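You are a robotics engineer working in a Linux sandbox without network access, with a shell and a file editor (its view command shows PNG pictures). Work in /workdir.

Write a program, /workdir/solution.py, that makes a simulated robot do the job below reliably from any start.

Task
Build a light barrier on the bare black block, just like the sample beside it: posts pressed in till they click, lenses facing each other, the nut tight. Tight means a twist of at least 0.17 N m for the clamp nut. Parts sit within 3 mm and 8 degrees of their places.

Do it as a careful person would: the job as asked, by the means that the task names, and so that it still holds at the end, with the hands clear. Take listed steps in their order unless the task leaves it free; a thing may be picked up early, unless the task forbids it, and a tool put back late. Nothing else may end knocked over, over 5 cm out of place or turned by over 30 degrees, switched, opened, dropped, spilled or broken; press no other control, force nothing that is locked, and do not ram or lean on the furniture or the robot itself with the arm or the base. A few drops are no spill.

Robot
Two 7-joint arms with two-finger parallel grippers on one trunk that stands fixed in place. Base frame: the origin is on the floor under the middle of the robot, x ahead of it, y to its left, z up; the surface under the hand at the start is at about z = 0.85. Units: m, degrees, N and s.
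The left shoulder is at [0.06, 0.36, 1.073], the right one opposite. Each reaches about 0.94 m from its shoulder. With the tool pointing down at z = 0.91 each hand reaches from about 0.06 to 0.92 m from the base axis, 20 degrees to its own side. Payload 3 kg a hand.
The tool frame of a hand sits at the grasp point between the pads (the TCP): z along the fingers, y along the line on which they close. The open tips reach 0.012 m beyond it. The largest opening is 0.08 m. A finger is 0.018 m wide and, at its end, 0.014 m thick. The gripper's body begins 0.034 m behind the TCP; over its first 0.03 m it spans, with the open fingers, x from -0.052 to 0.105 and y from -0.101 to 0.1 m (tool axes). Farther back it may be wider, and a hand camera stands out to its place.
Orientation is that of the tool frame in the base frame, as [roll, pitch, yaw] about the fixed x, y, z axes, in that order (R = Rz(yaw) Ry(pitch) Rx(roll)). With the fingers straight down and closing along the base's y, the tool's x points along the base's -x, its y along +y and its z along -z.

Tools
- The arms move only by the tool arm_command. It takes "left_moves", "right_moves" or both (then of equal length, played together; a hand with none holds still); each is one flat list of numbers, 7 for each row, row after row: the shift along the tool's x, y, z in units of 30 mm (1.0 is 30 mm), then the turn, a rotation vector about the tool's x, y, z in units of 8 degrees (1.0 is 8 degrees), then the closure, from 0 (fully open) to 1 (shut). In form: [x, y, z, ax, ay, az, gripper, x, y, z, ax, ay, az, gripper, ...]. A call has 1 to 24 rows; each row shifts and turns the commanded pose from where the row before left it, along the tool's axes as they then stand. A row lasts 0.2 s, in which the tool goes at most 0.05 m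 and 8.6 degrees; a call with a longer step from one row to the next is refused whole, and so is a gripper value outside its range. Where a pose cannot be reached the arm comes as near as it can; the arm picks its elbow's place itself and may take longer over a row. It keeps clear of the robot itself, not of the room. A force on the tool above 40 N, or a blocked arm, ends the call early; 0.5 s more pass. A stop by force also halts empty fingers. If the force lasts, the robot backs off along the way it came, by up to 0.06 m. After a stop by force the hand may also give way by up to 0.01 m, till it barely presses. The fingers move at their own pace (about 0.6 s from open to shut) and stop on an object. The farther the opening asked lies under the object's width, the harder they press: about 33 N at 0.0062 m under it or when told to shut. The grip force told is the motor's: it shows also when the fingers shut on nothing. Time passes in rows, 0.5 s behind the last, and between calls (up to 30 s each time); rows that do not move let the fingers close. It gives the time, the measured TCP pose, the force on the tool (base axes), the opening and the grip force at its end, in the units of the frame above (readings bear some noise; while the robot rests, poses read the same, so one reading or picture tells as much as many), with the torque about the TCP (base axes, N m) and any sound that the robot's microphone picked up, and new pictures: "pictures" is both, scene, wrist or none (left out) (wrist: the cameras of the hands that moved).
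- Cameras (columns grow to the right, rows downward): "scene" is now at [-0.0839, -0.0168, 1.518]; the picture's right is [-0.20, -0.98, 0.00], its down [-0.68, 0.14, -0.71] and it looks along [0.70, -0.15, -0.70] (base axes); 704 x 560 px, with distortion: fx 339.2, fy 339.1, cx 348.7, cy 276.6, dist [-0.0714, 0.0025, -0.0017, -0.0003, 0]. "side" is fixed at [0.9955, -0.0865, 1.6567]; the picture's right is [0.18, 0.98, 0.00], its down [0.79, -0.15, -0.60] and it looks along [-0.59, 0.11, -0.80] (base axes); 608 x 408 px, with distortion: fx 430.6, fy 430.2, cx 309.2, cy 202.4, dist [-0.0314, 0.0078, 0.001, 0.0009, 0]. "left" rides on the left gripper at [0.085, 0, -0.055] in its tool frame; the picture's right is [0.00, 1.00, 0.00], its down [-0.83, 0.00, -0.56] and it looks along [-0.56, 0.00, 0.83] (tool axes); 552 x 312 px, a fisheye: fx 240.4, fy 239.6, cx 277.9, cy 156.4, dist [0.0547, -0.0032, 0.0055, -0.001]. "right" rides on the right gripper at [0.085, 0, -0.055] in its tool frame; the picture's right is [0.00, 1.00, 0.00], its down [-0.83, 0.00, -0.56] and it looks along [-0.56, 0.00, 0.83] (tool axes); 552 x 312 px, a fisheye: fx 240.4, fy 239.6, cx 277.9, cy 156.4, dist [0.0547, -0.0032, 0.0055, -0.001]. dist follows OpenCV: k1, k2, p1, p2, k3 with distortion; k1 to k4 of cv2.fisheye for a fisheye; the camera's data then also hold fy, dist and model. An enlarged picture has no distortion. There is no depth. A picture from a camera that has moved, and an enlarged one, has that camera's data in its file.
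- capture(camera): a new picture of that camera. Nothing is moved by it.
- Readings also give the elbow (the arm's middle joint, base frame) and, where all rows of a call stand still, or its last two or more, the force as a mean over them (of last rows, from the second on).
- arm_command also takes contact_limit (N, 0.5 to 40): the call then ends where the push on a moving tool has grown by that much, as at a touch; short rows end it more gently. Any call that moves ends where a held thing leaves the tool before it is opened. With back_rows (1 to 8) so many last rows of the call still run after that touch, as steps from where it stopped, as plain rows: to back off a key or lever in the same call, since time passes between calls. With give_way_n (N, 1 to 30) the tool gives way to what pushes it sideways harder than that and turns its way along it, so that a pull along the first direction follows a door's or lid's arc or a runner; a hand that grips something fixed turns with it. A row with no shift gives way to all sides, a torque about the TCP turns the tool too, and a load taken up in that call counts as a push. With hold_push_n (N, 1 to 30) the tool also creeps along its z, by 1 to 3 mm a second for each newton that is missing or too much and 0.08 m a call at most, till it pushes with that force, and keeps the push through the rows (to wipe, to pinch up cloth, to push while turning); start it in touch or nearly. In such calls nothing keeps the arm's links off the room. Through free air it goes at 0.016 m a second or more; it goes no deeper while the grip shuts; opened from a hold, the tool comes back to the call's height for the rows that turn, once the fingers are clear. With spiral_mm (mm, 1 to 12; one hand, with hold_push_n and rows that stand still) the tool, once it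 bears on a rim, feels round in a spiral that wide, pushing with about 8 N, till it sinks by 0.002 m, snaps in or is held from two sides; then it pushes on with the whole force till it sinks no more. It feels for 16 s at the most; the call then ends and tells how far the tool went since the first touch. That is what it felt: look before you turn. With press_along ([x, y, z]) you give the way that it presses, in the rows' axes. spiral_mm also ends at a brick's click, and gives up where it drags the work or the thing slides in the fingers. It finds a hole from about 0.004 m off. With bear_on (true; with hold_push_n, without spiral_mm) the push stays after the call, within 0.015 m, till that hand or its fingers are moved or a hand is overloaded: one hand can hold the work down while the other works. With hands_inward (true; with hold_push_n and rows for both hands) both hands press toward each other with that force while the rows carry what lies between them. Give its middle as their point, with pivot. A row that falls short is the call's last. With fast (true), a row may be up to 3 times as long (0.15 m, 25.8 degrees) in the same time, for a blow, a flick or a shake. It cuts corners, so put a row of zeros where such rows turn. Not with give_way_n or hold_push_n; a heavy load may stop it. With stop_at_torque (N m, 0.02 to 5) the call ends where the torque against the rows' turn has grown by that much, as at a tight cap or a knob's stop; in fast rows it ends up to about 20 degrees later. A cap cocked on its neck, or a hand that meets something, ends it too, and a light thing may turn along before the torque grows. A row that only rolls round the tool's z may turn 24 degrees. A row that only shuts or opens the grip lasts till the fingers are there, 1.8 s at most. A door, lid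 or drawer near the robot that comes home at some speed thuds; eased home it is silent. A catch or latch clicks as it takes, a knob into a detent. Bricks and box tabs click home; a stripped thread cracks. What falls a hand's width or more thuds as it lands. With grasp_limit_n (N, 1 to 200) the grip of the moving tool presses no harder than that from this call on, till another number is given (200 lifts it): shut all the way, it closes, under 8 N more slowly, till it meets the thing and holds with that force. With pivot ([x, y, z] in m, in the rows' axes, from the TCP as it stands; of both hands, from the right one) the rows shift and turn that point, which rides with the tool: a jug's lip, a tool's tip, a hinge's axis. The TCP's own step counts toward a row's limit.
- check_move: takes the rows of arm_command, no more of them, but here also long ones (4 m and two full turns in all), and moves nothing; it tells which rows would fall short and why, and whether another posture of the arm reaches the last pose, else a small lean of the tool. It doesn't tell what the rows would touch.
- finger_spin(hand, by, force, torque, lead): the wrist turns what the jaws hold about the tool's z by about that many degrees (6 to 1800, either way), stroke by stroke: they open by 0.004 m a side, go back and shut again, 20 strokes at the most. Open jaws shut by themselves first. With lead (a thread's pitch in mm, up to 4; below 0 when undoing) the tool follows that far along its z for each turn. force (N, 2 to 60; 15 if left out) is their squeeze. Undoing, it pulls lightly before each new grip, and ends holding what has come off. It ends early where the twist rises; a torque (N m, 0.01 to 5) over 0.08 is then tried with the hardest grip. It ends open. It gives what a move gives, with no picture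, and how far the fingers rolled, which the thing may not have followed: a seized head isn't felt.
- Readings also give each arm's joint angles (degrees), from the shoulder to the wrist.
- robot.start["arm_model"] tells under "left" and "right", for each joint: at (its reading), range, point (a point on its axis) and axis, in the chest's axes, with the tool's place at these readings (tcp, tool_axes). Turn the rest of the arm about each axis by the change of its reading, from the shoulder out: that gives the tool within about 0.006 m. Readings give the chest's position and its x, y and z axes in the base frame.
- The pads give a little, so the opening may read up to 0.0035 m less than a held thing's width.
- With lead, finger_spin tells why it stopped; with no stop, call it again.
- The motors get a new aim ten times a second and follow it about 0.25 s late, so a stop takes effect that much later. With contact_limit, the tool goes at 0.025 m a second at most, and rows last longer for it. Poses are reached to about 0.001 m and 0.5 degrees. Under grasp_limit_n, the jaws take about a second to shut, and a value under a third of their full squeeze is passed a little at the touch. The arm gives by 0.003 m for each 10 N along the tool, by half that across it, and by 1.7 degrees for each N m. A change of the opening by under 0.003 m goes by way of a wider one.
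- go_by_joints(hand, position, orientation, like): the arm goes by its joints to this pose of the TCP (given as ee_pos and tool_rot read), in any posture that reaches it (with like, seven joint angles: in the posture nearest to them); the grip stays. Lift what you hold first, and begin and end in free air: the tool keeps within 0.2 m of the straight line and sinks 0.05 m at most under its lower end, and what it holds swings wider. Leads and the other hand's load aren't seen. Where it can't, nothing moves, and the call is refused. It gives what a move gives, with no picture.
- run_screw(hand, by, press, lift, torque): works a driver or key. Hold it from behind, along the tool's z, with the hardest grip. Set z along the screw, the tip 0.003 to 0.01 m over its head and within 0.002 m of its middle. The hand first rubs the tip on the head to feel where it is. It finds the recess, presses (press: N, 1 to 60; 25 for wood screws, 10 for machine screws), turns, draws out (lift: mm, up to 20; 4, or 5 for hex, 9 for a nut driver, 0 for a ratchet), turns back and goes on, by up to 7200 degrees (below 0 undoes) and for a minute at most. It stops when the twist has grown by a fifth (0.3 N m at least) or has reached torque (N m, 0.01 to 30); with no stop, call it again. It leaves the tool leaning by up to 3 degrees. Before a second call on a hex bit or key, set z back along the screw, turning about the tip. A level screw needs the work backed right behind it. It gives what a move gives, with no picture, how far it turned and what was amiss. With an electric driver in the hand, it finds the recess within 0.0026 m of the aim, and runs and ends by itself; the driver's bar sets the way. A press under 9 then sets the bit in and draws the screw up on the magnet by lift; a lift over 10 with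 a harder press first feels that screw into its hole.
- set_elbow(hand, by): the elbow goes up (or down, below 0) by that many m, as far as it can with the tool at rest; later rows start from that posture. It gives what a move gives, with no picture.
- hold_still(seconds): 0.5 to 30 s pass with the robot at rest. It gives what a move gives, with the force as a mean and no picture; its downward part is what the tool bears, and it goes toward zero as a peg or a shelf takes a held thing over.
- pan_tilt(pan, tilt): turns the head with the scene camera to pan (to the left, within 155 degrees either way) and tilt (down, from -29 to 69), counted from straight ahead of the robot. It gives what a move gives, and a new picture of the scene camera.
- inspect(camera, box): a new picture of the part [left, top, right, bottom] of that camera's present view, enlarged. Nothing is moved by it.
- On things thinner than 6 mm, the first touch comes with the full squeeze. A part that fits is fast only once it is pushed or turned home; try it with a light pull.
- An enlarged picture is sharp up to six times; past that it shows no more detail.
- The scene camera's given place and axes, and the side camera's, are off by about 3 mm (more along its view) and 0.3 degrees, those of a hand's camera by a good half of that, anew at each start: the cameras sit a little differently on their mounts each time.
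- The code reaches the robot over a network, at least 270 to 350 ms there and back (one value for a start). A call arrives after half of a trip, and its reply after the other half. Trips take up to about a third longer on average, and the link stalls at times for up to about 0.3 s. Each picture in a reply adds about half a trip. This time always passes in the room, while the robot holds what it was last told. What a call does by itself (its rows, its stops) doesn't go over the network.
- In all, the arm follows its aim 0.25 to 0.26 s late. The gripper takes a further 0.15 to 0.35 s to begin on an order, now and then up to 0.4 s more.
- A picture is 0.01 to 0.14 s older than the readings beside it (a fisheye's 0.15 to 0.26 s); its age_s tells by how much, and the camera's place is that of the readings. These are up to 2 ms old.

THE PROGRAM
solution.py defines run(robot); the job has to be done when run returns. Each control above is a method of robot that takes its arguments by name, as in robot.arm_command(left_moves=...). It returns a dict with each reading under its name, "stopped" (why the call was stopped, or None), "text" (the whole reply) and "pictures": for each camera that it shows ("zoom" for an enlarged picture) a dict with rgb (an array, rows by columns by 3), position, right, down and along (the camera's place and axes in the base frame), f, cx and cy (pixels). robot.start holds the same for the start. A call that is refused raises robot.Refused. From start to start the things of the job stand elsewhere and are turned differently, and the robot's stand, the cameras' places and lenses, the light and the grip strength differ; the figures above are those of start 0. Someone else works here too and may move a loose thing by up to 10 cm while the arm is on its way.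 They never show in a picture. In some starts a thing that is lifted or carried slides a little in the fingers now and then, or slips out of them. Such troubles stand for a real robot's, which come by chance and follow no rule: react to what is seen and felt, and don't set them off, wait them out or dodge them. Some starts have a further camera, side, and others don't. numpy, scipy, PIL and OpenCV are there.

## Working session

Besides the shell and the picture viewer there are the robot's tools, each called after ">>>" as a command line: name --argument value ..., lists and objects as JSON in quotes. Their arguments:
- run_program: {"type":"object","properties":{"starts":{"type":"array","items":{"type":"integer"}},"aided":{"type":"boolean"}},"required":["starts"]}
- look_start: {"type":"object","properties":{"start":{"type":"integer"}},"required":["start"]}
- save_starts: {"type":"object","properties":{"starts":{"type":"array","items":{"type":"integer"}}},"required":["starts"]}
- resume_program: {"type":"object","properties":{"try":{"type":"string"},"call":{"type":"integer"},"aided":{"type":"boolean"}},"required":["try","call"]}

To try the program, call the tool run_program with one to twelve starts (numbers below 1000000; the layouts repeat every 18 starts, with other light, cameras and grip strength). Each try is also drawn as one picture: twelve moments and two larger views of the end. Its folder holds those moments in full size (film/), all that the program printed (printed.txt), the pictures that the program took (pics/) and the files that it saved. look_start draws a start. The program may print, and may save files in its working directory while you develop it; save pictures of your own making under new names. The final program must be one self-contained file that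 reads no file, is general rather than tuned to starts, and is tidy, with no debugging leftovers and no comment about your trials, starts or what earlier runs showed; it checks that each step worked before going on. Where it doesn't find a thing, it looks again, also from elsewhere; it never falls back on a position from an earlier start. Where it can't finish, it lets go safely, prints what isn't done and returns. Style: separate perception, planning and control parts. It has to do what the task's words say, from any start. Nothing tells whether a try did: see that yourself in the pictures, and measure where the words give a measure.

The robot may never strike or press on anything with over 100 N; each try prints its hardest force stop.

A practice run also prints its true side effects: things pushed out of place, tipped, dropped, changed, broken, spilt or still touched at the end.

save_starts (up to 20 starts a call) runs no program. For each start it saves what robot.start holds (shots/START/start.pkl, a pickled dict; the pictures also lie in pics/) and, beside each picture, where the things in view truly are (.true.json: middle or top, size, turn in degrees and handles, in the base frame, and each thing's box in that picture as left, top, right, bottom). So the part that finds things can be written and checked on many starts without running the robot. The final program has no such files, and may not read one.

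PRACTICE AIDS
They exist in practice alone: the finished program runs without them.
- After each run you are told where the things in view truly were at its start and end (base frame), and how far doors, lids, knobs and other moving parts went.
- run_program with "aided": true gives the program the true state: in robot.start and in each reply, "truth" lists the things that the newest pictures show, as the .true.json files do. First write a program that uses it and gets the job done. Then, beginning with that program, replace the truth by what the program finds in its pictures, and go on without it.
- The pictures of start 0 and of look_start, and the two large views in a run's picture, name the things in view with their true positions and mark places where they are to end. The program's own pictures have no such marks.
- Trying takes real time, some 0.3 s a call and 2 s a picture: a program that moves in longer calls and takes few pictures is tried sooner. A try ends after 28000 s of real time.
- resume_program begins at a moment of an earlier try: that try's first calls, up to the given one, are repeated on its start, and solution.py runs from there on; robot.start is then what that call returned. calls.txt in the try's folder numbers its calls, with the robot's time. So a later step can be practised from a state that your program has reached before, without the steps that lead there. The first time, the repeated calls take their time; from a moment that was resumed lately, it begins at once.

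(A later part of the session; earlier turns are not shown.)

View /workdir/pics/a.png

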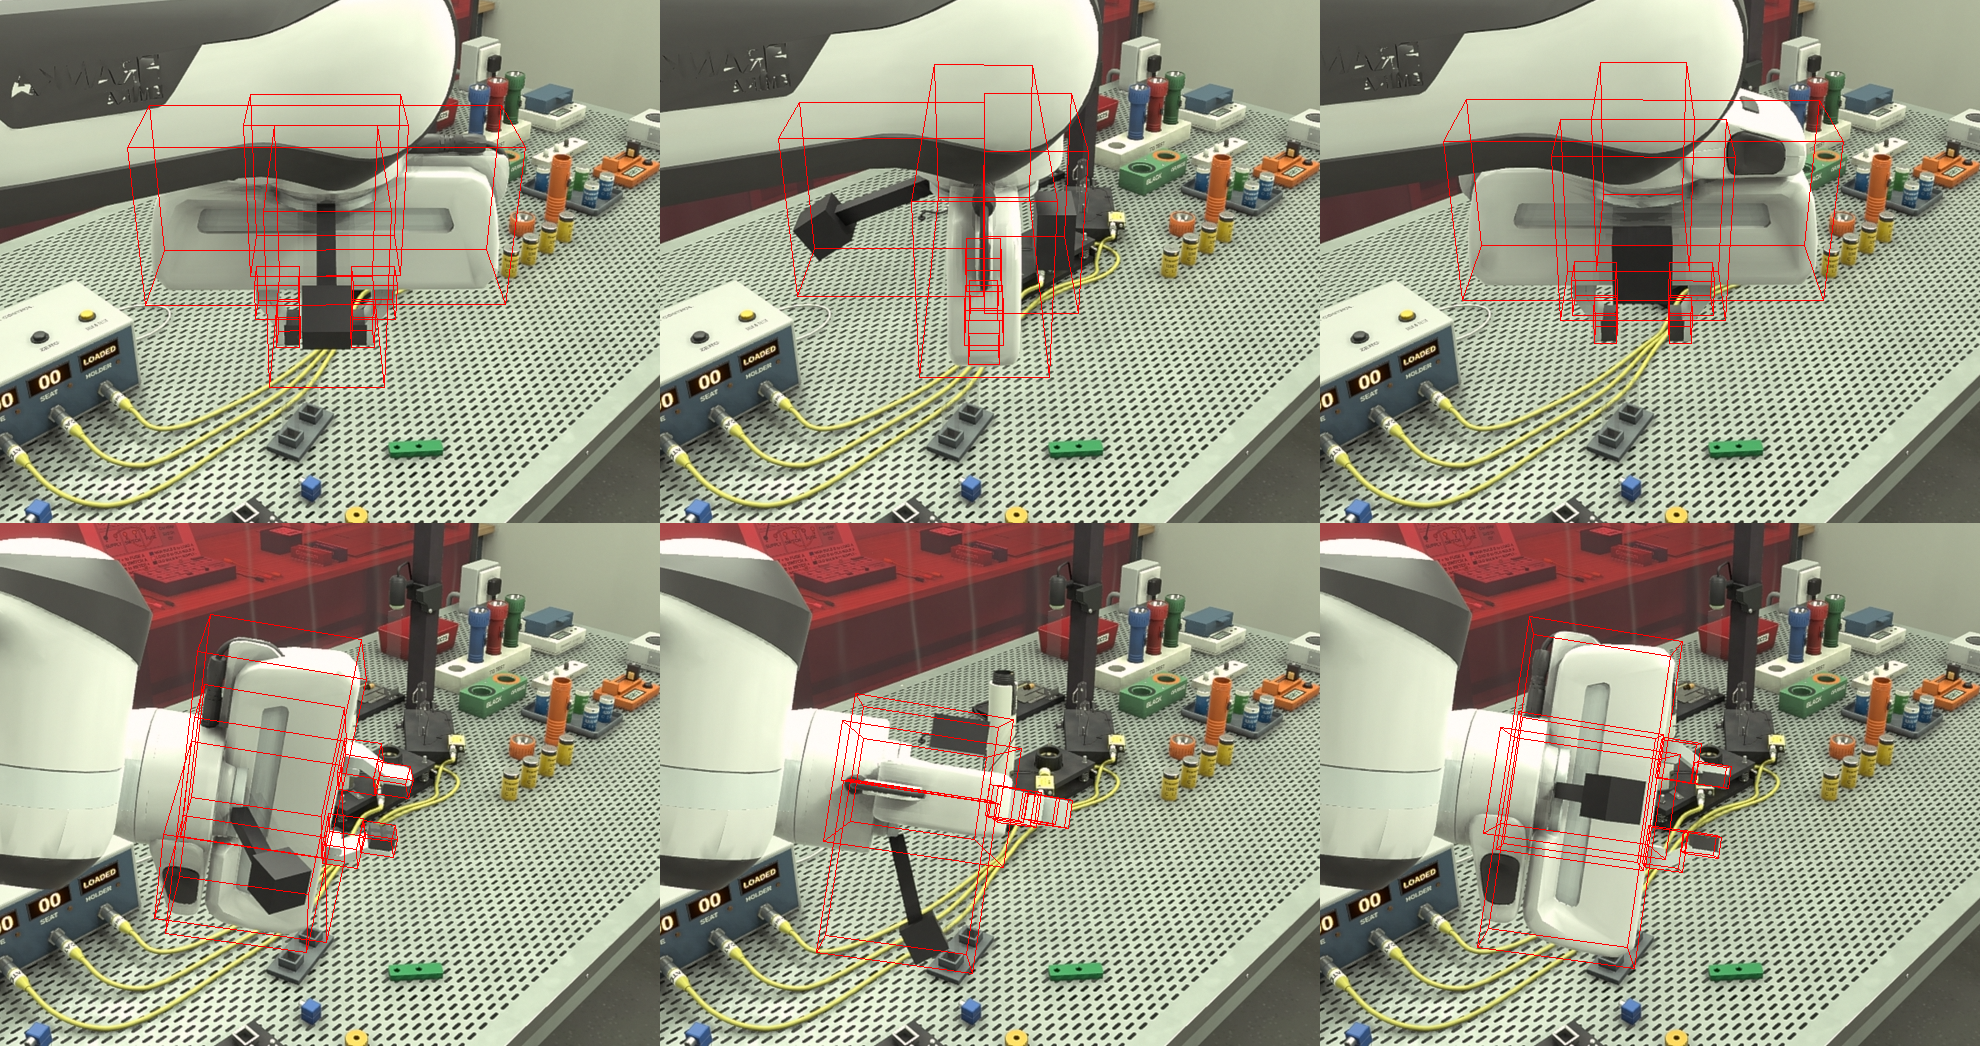

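```bash
cd /workdir && ls -la . src dev && cat src/a_kit.py
```

```text
.:
total 44
drwxr-xr-x  8 agent agent 4096 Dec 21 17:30 .
drwxr-xr-x 22 root  root  4096 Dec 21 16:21 ..
drwxr-xr-x  2 agent agent 4096 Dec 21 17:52 dev
drwxr-xr-x  2 agent agent 4096 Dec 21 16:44 pics
drwxr-xr-x 20 agent agent 4096 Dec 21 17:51 runs
drwxr-xr-x 20 agent agent 4096 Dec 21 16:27 shots
-rw-r--r--  1 agent agent 5274 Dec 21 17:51 solution.py
drwxr-xr-x  2 agent agent 4096 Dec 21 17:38 src
drwxr-xr-x  3 agent agent 4096 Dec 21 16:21 start0

dev:
total 100
drwxr-xr-x 2 agent agent 4096 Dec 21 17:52 .
drwxr-xr-x 8 agent agent 4096 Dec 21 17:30 ..
-rw-r--r-- 1 agent agent 2469 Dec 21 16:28 base.py
-rw-r--r-- 1 agent agent 4239 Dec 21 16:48 base2.py
-rw-r--r-- 1 agent agent  648 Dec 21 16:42 cam0.pkl
-rw-r--r-- 1 agent agent  455 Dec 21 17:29 data.py
-rw-r--r-- 1 agent agent 1332 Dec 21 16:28 ex1.py
-rw-r--r-- 1 agent agent 1607 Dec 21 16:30 ex2.py
-rw-r--r-- 1 agent agent 2425 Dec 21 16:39 ex3.py
-rw-r--r-- 1 agent agent  867 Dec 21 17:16 ex4.py
-rw-r--r-- 1 agent agent 2087 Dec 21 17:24 ex5.py
-rw-r--r-- 1 agent agent 1035 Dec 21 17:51 ex6.py
-rw-r--r-- 1 agent agent 4323 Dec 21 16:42 meas.py
-rw-r--r-- 1 agent agent  890 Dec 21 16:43 meas2.py
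-rw-r--r-- 1 agent agent 2214 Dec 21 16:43 meas3.py
-rw-r--r-- 1 agent agent 2241 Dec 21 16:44 meas4.py
-rw-r--r-- 1 agent agent  620 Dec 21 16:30 mont.py
-rw-r--r-- 1 agent agent  752 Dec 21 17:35 t2.py
-rw-r--r-- 1 agent agent 1081 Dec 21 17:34 t3.py
-rw-r--r-- 1 agent agent  588 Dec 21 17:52 t4.py
-rw-r--r-- 1 agent agent 2411 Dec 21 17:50 t_plan.py
-rw-r--r-- 1 agent agent 3106 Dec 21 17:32 t_see.py
-rw-r--r-- 1 agent agent 1957 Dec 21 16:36 tri.py

src:
total 52
drwxr-xr-x 2 agent agent  4096 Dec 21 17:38 .
drwxr-xr-x 8 agent agent  4096 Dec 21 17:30 ..
-rw-r--r-- 1 agent agent  4370 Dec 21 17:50 a_kit.py
-rw-r--r-- 1 agent agent 20310 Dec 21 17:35 b_see.py
-rw-r--r-- 1 agent agent 14665 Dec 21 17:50 c_plan.py
"""Builds the light barrier on the bare block after the sample beside it.

The file has five parts: the drawing of the kit, perception, planning, control and the job.
Lengths are in mm and angles in degrees; only the calls to the robot use metres.
"""
import itertools
from dataclasses import dataclass, field

import cv2
import numpy as np
from numpy.linalg import inv, norm
from scipy.ndimage import map_coordinates
from scipy.spatial.transform import Rotation


class Trouble(Exception):
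    """A step did not work."""


# ======================================================================================
# Geometry and the drawing of the kit
# ======================================================================================

def frame(x=0.0, y=0.0, z=0.0, yaw=0.0, pitch=0.0, roll=0.0):
    """A pose as a 4 x 4 matrix."""
    pose = np.eye(4)
    if yaw or pitch or roll:
        pose[:3, :3] = Rotation.from_euler('xyz', [roll, pitch, yaw], degrees=True).as_matrix()
    pose[:3, 3] = x, y, z
    return pose


def carry(pose, points):
    """Points given in the frame `pose`, as seen from outside it."""
    return np.asarray(points, float) @ pose[:3, :3].T + pose[:3, 3]


def wrap(angle, period=360.0):
    return (angle + period / 2) % period - period / 2


def yaw_of(pose):
    return np.degrees(np.arctan2(pose[1, 0], pose[0, 0]))


def apart(one, other):
    """The distance between the origins of two poses."""
    return norm(one[:3, 3] - other[:3, 3])


def twist(one, other):
    """The angle between two poses."""
    return np.degrees(Rotation.from_matrix(one[:3, :3].T @ other[:3, :3]).magnitude())


def grid(xs, ys, zs):
    return np.array(list(itertools.product(xs, ys, zs)), float)


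def box_corners(size, bevel=(0.0, 0.0, 0.0)):
    """The corners of a bevelled box that stands on its origin."""
    signs = grid((-1, 1), (-1, 1), (-1, 1))
    half = np.array(size) / 2
    faces = [signs * (half - np.array(bevel) * (np.arange(3) != axis)) for axis in range(3)]
    return np.concatenate(faces) + [0, 0, half[2]]


def ring(x, y, z, radius, count=24):
    angles = np.linspace(0, 2 * np.pi, count, endpoint=False)
    return np.stack([x + radius * np.cos(angles), y + radius * np.sin(angles), np.full(count, z)], 1)


@dataclass(frozen=True, eq=False)
class Part:
    """A loose part. Its origin is the middle of its underside."""
    name: str
    size: tuple
    colour: str
    corners: np.ndarray
    period: float           # its outline repeats after this turn
    nose: float = 0         # how far a lens or a gland stands out along x

    @property
    def box(self):
        length, width, height = self.size
        return np.array([(-length / 2 + min(self.nose, 0), -width / 2, 0),
                         (length / 2 + max(self.nose, 0), width / 2, height)])


HEAD_CORNERS = box_corners((16, 16, 20), (0.6, 0.6, 0.7))
AMPLIFIER = Part('amplifier', (40, 27, 18), 'yellow', box_corners((40, 27, 18), (1, 1, 1)), 180, -9)
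STRAP = Part('clamp strap', (63, 18, 9), 'green', box_corners((63, 18, 9), (1.5, 1.5, 0)), 180)
NUT = Part('clamp nut', (24, 24, 15), 'brass',
           np.concatenate([ring(0, 0, 1.2, 11.8), ring(0, 0, 14.7, 11.8)]), 15)
SENDER = Part('sender head', (16, 16, 20), 'red', HEAD_CORNERS, 90, 7)
RECEIVER = Part('receiver head', (16, 16, 20), 'blue', HEAD_CORNERS, 90, 7)
POST = Part('post', (12, 16, 61), 'clear', box_corners((12, 16, 52)), 180)
LOOSE_PARTS = (AMPLIFIER, STRAP, NUT, SENDER, RECEIVER)

TABLE = 850.0
WORK_AREA = ((190, 960), (-370, 430))
BLOCK_SIZE = (130, 80, 28)
POCKET, STUD, PIN = (-20, -18), (17, -18), (43, -18)
SOCKETS = ((-40, 22), (40, 22))
STUD_TOP, PIN_TOP, COLLAR_TOP = 68, 57, 46
RIMS = ((*POCKET, 34, 45.9, 32.85), (*SOCKETS[0], 37, 18.5, 22.5), (*SOCKETS[1], 37, 18.5, 22.5))
HOLDER_SIZE, HOLDER_TOP = (90, 44, 8), 20
HOLDER_SEATS = (frame(-24, 0, 8), frame(24, 0, 8))
STRAP_HOLES = ((22.5, 0, 9), (-3.5, 0, 9))
AMPLIFIER_LAMP = (-15.5, 8.5, 18)
LENS_ROOT = (8, 0, 14)

# Where the parts belong, in the block's frame. A lens points along its head's x.
AMPLIFIER_SEAT = frame(*POCKET, 28)
STRAP_SEAT = frame(20.5, -18, COLLAR_TOP)
NUT_SEAT = frame(*STUD, 55)
POST_SEATS = tuple(frame(*socket, 28) for socket in SOCKETS)
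HEAD_SEATS = (frame(*SOCKETS[0], 80), frame(*SOCKETS[1], 80, yaw=180))
CLAMP = ((AMPLIFIER, AMPLIFIER_SEAT), (STRAP, STRAP_SEAT), (NUT, NUT_SEAT))
```

```bash
cd /workdir && cat src/b_see.py
```

```text
# ======================================================================================
# Perception
# ======================================================================================

# For each colour: its hue, the spread of that hue, and the mix of red, green and blue
# that sets it off against the table, the block and the other parts.
COLOURS = {
    'red': (0, 18, (1, -1, 0)),
    'blue': (224, 16, (-0.5, -0.5, 1)),
    'green': (143, 18, (-1, 1, 0)),
    'yellow': (46, 17, (1, 0, -1)),
    'brass': (44, 17, (1, 0, -1)),
}


def table_colour(rgb):
    """The colour of the table, which is the bright, dull stuff that fills most pictures."""
    pixels = rgb[::3, ::3].reshape(-1, 3).astype(np.float32)
    pixels = pixels[(pixels.min(1) > 0.55 * pixels.max(1)) & (pixels.max(1) < 252)]
    if len(pixels) < 100:
        return np.full(3, 200.0)
    light = pixels.mean(1)
    low, high = np.percentile(light, [72, 92])
    return np.median(pixels[(light >= low) & (light <= high)], 0)


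class Picture:
    """An enlarged picture, scaled so that the table is white, with its camera's pose."""

    def __init__(self, data, camera, white):
        self.rgb = data['rgb'].astype(np.float32) / np.float32(white)
        self.camera = camera
        self.focal = data['f']
        self.middle = np.array([data['cx'], data['cy']])
        self.shape = self.rgb.shape[:2]
        self.hsv = cv2.cvtColor(cv2.GaussianBlur(self.rgb, (0, 0), 0.7), cv2.COLOR_RGB2HSV)
        self._tones = {}

    @property
    def eye(self):
        return self.camera[:3, 3]

    def pixels(self, points):
        """The pixels of points that are given in the camera's frame."""
        return self.middle + self.focal * points[..., :2] / np.maximum(points[..., 2:], 5.0)

    def project(self, points):
        return self.pixels(carry(inv(self.camera), points))

    def on_level(self, pixel, height):
        """The point at this height that the pixel shows."""
        ray = self.camera[:3, :3] @ np.append((np.asarray(pixel) - self.middle) / self.focal, 1)
        return self.eye + ray * (height - self.eye[2]) / min(ray[2], -1e-3)

    def scale(self, point):
        """Pixels to the millimetre at this point."""
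        return self.focal / max(carry(inv(self.camera), point)[2], 5.0)

    def shows(self, pixels, border=3):
        return np.all((pixels > border) & (pixels < np.array(self.shape[::-1]) - 1 - border), -1)

    def tone(self, colour):
        """How strong a colour is, pixel by pixel. 'slate' is the faint blue of the holder."""
        if colour == 'slate':
            return np.clip(5 * cv2.GaussianBlur(self.tone('blue'), (0, 0), 1.0), -0.1, 0.5)
        if colour not in self._tones:
            mix = (1 / 3, 1 / 3, 1 / 3) if colour == 'light' else COLOURS[colour][2]
            self._tones[colour] = cv2.GaussianBlur(self.rgb @ np.float32(mix), (0, 0), 0.8)
        return self._tones[colour]

    def mask(self, colour):
        hue, spread, _ = COLOURS[colour]
        return ((np.abs(wrap(self.hsv[..., 0] - hue)) < spread) & (self.hsv[..., 1] > 0.24)
                & (self.tone(colour) > 0.11)).astype(np.uint8)

    def cover(self, bodies, margin=0):
        """A mask of what convex bodies, given by their corners, cover in the picture."""
        covered = np.zeros(self.shape, np.uint8)
        for corners in bodies:
            hull = cv2.convexHull(np.clip(self.project(corners), -9999, 9999).astype(np.int32))
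            cv2.fillConvexPoly(covered, hull, 1)
            if margin:
                cv2.polylines(covered, [hull], True, 1, int(2 * margin) + 1)
        return covered

    def mean(self, layer, points):
        """The mean of a layer over those of the points that the picture shows, or None."""
        pixels = self.project(points)
        pixels = pixels[self.shows(pixels, 1)]
        return float(sample(layer, pixels).mean()) if len(pixels) else None


def sample(layer, pixels):
    return map_coordinates(layer, [pixels[..., 1], pixels[..., 0]], np.float32, 1, 'nearest')


def disc(diameter):
    return cv2.getStructuringElement(cv2.MORPH_ELLIPSE, (2 * max(int(diameter / 2), 1) + 1,) * 2)


# ---- Fitting outlines to edges ---------------------------------------------------------

def along_polygon(corners, spacing, shortest=0.0):
    """Points along a closed polygon, away from its corners, and its directions there."""
    points, directions = [], []
    for start, end in zip(corners, np.roll(corners, -1, 0)):
        length = norm(end - start)
        if length > shortest:
            count = max(int(length / spacing), 1)
            shares = (np.arange(count) + 1) / (count + 1)
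            points.append(start + shares[:, None] * (end - start))
            directions.append(np.tile((end - start) / length, (count, 1)))
    return np.concatenate(points), np.concatenate(directions)


def silhouette(corners, spacing=1.5):
    """The outline of a convex body, as a function of its pose in the camera's frame."""
    def outline(seen):
        points = carry(seen, corners)
        flat = (1000 * points[:, :2] / points[:, 2:]).astype(np.float32)
        hull = cv2.convexHull(flat, clockwise=True, returnPoints=False).ravel()
        return along_polygon(corners[hull], spacing, 2.5)
    return outline


def rectangle(x, y, z, length, width):
    return np.array([[x + length / 2 * i, y + width / 2 * j, z] for i, j in ((1, 1), (-1, 1), (-1, -1), (1, -1))])


def joined(outlines):
    return tuple(map(np.concatenate, zip(*outlines)))


def block_outline(_seen):
    """The outer edges of the white rims and of the steel collars."""
    shapes = [rectangle(*rim) for rim in RIMS] + [ring(*place, COLLAR_TOP, 6.35, 14) for place in (STUD, PIN)]
    return joined(along_polygon(shape, 2.5) for shape in shapes)


def plate_outline(_seen):
    """The top of the holder's plate."""
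    length, width, height = HOLDER_SIZE
    return along_polygon(rectangle(0, 0, height, length - 0.6, width - 0.6), 2)


def holder_outline(seen):
    """The dark holder against the table, and the edges where its rims meet walls that show."""
    plate, around = silhouette(box_corners(HOLDER_SIZE, (0.5, 0.5, 0.5)), 2)(seen)
    rims = [rectangle(*seat[:2, 3], HOLDER_TOP, 20, 24) for seat in HOLDER_SEATS]
    points, directions = joined(along_polygon(rim, 1.5) for rim in rims)
    sight = inv(seen)[:3, 3] - points
    shown = np.cross(sight, directions)[:, 2] > 0.12 * norm(sight, axis=1)
    return joined([(plate, -around), (points[shown], directions[shown])])


def find_edges(picture, colour, points, directions, span, hidden):
    """Searches across an outline, given in the camera's frame, for the step into `colour`.

    Returns the edges' pixels, the normals, which points are in view and which found an edge.
    """
    pixels = picture.pixels(points)
    along = picture.pixels(points + 0.1 * directions) - pixels
    inward = along[:, ::-1] * [1, -1] / np.maximum(norm(along, axis=1, keepdims=True), 1e-9)
    reach = max(span * picture.focal / np.median(points[:, 2]), 1.5)
    offsets = np.arange(-reach - 1.5, reach + 1.51, 0.5)
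    profile = sample(picture.tone(colour), pixels[:, None] + offsets[:, None] * inward[:, None])
    steps = profile[:, 4:] - profile[:, :-4]
    strongest = steps.max(1, keepdims=True)
    peaks = (steps[:, 1:-1] >= np.maximum(steps[:, :-2], steps[:, 2:])) & (steps[:, 1:-1] > 0.6 * strongest)
    best = np.where(peaks, np.abs(offsets[3:-3]), np.inf).argmin(1) + 1
    before, peak, after = (steps[np.arange(len(best)), best + i] for i in (-1, 0, 1))
    shift = offsets[2:-2][best] + 0.25 * (before - after) / np.minimum(before - 2 * peak + after, -1e-6)
    in_view = picture.shows(pixels)
    if hidden is not None:
        in_view &= sample(hidden, pixels) < 0.1
    found = in_view & peaks.any(1) & (peak > 0.035)
    return pixels + np.where(found, shift, 0)[:, None] * inward, inward, in_view, found


@dataclass
class Fit:
    values: np.ndarray
    matched: int            # outline points that lie on an edge
    share: float            # their share of those in view
    pose: np.ndarray = None


def fit_outline(pictures, colour, outline, seen_as, leeway, spans, hidden=None):
    """Finds the values for which `outline`, at the poses seen_as(values, picture), meets the edges.

    `leeway` is how far each value is expected to lie from zero; `spans` are the distances over
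    which edges are sought, round by round; `hidden` masks what else stands before the outline.
    """
    leeway = np.array(leeway, float)
    values = np.zeros(len(leeway))
    for span in spans:
        matches, in_view = [], 0
        for picture, mask in zip(pictures, hidden or itertools.repeat(None)):
            seen = seen_as(values, picture)
            points, directions = outline(seen)
            edges, normals, visible, found = find_edges(
                picture, colour, carry(seen, points), directions @ seen[:3, :3].T, span, mask)
            matches.append((picture, points[found], edges[found], normals[found]))
            in_view += visible.sum()

        def misses(trial):
            gaps = []
            for picture, points, edges, normals in matches:
                placed = carry(seen_as(trial, picture), points)
                gaps.append(((picture.pixels(placed) - edges) * normals).sum(1) * placed[:, 2] / picture.focal)
            return np.concatenate(gaps)

        gaps = misses(values)
        slopes = np.stack([(misses(values + 0.01 * step) - gaps) / 0.01 for step in np.diag(leeway)], 1)
        change = np.zeros(len(leeway))
        for softness in np.array([3, 2, 1.5, 1, 1, 1]) * max(0.12 * span, 0.12):
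            weighted = slopes.T / (1 + ((gaps + slopes @ change) / softness) ** 2) / 0.5 ** 2
            change = -np.linalg.solve(weighted @ slopes + np.eye(len(leeway)), weighted @ gaps + values / leeway)
        values = values + change * leeway
    tolerance = max(0.4, 0.8 / pictures[0].focal * seen_as(values, pictures[0])[2, 3])
    matched = int((np.abs(misses(values)) < tolerance).sum())
    return Fit(values, matched, matched / max(in_view, 1))


def fit_standing(pictures, colour, outline, guess, spans, hidden=None, free_height=False):
    """Fits the place and the turn, and on request the height, of a thing that stands as in `guess`."""
    def pose(values):
        shift = frame(*(guess[:3, 3] + [values[0], values[1], values[3] if free_height else 0]), yaw=values[2])
        return shift @ frame(*-guess[:3, 3]) @ guess

    fit = fit_outline(pictures, colour, outline, lambda values, picture: inv(picture.camera) @ pose(values),
                      (4, 4, 6, 4) if free_height else (4, 4, 6), spans, hidden)
    fit.pose = pose(fit.values)
    return fit


def fit_block(pictures, guess, spans=(4, 2.5, 1.2, 0.7), hidden=None):
    return fit_standing(pictures, 'light', block_outline, guess, spans, hidden)


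def fit_holder(pictures, guess, hidden=None):
    rough = fit_standing(pictures, 'slate', plate_outline, guess, (6, 4, 2.5, 1.5), hidden)
    return fit_standing(pictures, 'light', holder_outline, rough.pose, (1.2, 0.7), hidden)


def fit_part(pictures, part, guess, spans=(2.5, 1.2, 0.7), hidden=None, free_height=False):
    return fit_standing(pictures, part.colour, silhouette(part.corners), guess, spans, hidden, free_height)


def fit_camera_mount(pictures, block):
    """From views of the block at several turns of the hand, how its camera really sits.

    The fit's pose is the correction, in the camera's frame.
    """
    def correction(values):
        return frame(*values[:3], *values[3:6])

    def seen_as(values, picture):
        return inv(picture.camera @ correction(values)) @ block @ frame(*values[6:8], yaw=values[8])

    fit = fit_outline(pictures, 'light', block_outline, seen_as,
                      (1, 1, 1, 0.1, 0.1, 0.1, 5, 5, 3), (5, 3.5, 2, 1, 0.7))
    fit.pose = correction(fit.values)
    return fit


# ---- Searching the table for the block, the sample and the holder -----------------------

def search_pattern(picture, groups, area, avoid=()):
    """The pose on the table, within `area`, at which the picture fits a pattern best, and its score.

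    Each group is (layer, points): the layer should be 1 at these points of the thing. The score
    is the geometric mean over the groups. Poses that stand near those in `avoid` are left out.
    """
    step, border = 3.0, 30
    xs, ys = (np.arange(low - border * step, high + border * step, step) for low, high in area)
    plane = np.stack([*np.meshgrid(xs, ys, indexing='ij'), np.zeros((len(xs), len(ys)))], -1)
    flattened = []
    for layer, points in groups:
        pixels = picture.project(plane + [0, 0, TABLE + points[:, 2].mean()])
        flattened.append(sample(layer, pixels) * picture.shows(pixels, 0))
    inner = plane[border:-border, border:-border]
    allowed = np.ones(inner.shape[:2], np.float32)
    for other in avoid:
        allowed *= norm(inner[..., :2] - other[:2, 3], axis=-1) > 55
    best = (-1.0, None)
    for yaw in range(0, 360, 5):
        score = allowed.copy()
        for flat, (_, points) in zip(flattened, groups):
            cells = np.round(carry(frame(yaw=yaw), points)[:, :2] / step).astype(int) + border
            score *= sum(flat[i:i + len(inner), j:j + inner.shape[1]] for i, j in cells) / len(cells) + 0.02
        cell = np.unravel_index(score.argmax(), score.shape)
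        if score[cell] > best[0]:
            best = (score[cell], frame(*inner[cell][:2], TABLE, yaw))
    return best[1], best[0] ** (1 / len(groups))


def area_scale(picture, area):
    return picture.scale([*np.mean(area, 1), TABLE])


def top_points(part, seat):
    length, width, height = part.size
    return carry(seat, grid(np.linspace(-0.3, 0.3, 4) * length, (-0.25 * width, 0.25 * width), [height]))


def search_block(picture, area, mounted=(), avoid=()):
    """Looks for a black block with white rims that bears the `mounted` (part, seat) pairs."""
    scale = area_scale(picture, area)
    light = picture.tone('light')
    ground = cv2.morphologyEx(light, cv2.MORPH_OPEN, disc(6 * scale))
    ridges = cv2.dilate(np.clip((light - ground) / 0.25, 0, 1), disc(3 * scale))
    black = np.clip((0.62 - cv2.blur(light, disc(3 * scale).shape)) / 0.15, 0, 1)
    bare = np.concatenate([grid(np.linspace(-59, 59, 9), [0, 37], [28]), grid([-59, 59], [-34, -18, 18], [28]),
                           grid([] if mounted else [-20, 0, 20], [20], [28]).reshape(-1, 3),
                           grid([] if mounted else [-30, -10], [-18], [28]).reshape(-1, 3)])
    groups = [(black, bare)] * 2
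    for x, y, z, length, width in RIMS[1:] if mounted else RIMS:
        groups.append((ridges, along_polygon(rectangle(x, y, z, length - 2, width - 2), 5.5)[0]))
    for part, seat in mounted:
        colour = picture.mask(part.colour)
        if part in (SENDER, RECEIVER):
            colour = picture.mask('red') | picture.mask('blue')
        if part is not POST:
            groups.append((cv2.dilate(colour, disc(3 * scale)), top_points(part, seat)))
    return search_pattern(picture, groups, area, avoid)


def search_sample(picture, area):
    return search_block(picture, area, CLAMP + tuple(zip((SENDER, RECEIVER), HEAD_SEATS)))


def read_heads(picture, sample_pose):
    """Which head the sample bears on each post, or None if that does not show."""
    heads = []
    for seat in HEAD_SEATS:
        shares = {head: picture.mean(picture.mask(head.colour), top_points(head, sample_pose @ seat)) or 0
                  for head in (SENDER, RECEIVER)}
        heads += [head for head, share in shares.items() if share > 0.4]
    return heads if len(heads) == len(set(heads)) == 2 else None


def search_holder(picture, area, avoid=()):
    """Looks for a slate-grey plate of the holder's size."""
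    tint = cv2.blur(picture.tone('blue'), disc(3 * area_scale(picture, area)).shape)
    slate = np.clip((tint - 0.01) / 0.05, 0, 1) * (picture.hsv[..., 1] < 0.27) * (picture.tone('light') < 0.95)
    other = 1 - np.clip((tint - 0.01) / 0.05, 0, 1)
    groups = [(slate, grid([-41, -3, 3, 41], [-9, 0, 9], [8]))]
    for side in (-1, 1):
        groups += [(slate, grid(np.linspace(-42, 42, 9), [19 * side], [8])),
                   (other, grid(np.linspace(-40, 40, 9), [27 * side], [8])),
                   (other, grid([50 * side], np.linspace(-18, 18, 5), [8]))]
    return search_pattern(picture, groups, area, avoid)


# ---- Finding the coloured parts -----------------------------------------------------------

COMPASS = ring(0, 0, 0, 1, 24)[:, :2]


def match_blob(picture, corners, period, blob, level):
    """The pose in which a convex body at height `level` has the blob's outline, and the misfit."""
    extents = (blob @ COMPASS.T).max(0) + 0.3
    middle = (corners.min(0) + corners.max(0)) / 2
    place = picture.on_level(2 * COMPASS.T @ extents / len(COMPASS), level + middle[2]) - [0, 0, middle[2]]
    best = (np.inf, None)
    for yaw in np.arange(0, period, 3.0):
        pose = frame(*place, yaw)
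        gaps = extents - (picture.project(carry(pose, corners)) @ COMPASS.T).max(0)
        shift = 2 * COMPASS.T @ gaps / len(COMPASS)
        misfit = np.sqrt(np.mean((gaps - COMPASS @ shift) ** 2))
        if misfit < best[0]:
            centre = picture.on_level(picture.project(place + [0, 0, middle[2]]) + shift, level + middle[2])
            best = (misfit, frame(*centre[:2], level, yaw))
    return best[1], best[0] / picture.scale(place)


def find_part(picture, part, area, taken=()):
    """The pose of a part that stands on the table in `area`, but for its outline's symmetry, or None.

    Colour that belongs to the convex bodies in `taken` is passed over.
    """
    scale = area_scale(picture, area)
    mask = cv2.morphologyEx(picture.mask(part.colour), cv2.MORPH_CLOSE, disc(1.5 * scale))
    if part in (AMPLIFIER, NUT):    # the cables are yellow too, but thin
        mask = cv2.morphologyEx(mask, cv2.MORPH_OPEN, disc(7 * scale))
    covered = picture.cover(taken, 3 * scale)
    best = (0.09 * max(part.size[:2]) ** 0.5 + 0.7 + 0.5 / scale, None)
    for contour in cv2.findContours(mask, cv2.RETR_EXTERNAL, cv2.CHAIN_APPROX_NONE)[0]:
        blob = contour[:, 0]
        if len(blob) < 30 * scale or not picture.shows(blob, 0).all() or sample(covered, blob).mean() > 0.6:
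            continue
        if part is NUT and np.percentile(sample(picture.hsv[..., 0], blob), 25) > 48:
            continue
        pose, misfit = match_blob(picture, part.corners, part.period, blob, TABLE)
        if misfit < best[0] and all(low <= at <= high for at, (low, high) in zip(pose[:2, 3], area)):
            best = (misfit, pose)
    return best[1]


def spot_contrast(picture, layer, pose, spot, radius):
    """How far the layer at a round spot on a part's top lies above its surroundings."""
    inside = picture.mean(layer, carry(pose, ring(*spot, 0.4 * radius, 8)))
    around = picture.mean(layer, carry(pose, ring(*spot, radius + 1.8, 16)))
    return 0.0 if inside is None or around is None else inside - around


def face_forward(picture, part, pose):
    """Of the two ways round that the outline allows, the one that the marks on top show, or None."""
    ways = (pose, pose @ frame(yaw=180))
    if part is AMPLIFIER:
        marks = [spot_contrast(picture, picture.tone('red'), way, AMPLIFIER_LAMP, 1.7) for way in ways]
    else:
        marks = [-spot_contrast(picture, picture.tone('light'), way, STRAP_HOLES[0], 4) for way in ways]
    return ways[int(np.argmax(marks))] if abs(marks[0] - marks[1]) > 0.06 else None


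def lens_evidence(picture, part, pose, hidden=None):
    """For each side of a head, a quarter turn apart: 1 if it shows the lens, -1 if it is bare, else 0."""
    colour = picture.mask(part.colour)
    evidence = np.zeros(4)
    for quarter in range(4):
        side = pose @ frame(yaw=90 * quarter)
        sight = carry(inv(side), picture.eye) - LENS_ROOT
        patch = carry(side, LENS_ROOT + grid([0], (-2, 0, 2), (-2, 0, 2)))
        if sight[0] / norm(sight) < 0.25 or (hidden is not None and picture.mean(hidden, patch)):
            continue
        share = picture.mean(colour, patch)
        if share is not None:
            evidence[quarter] = int(share < 0.25) - int(share > 0.85)
    return evidence
```

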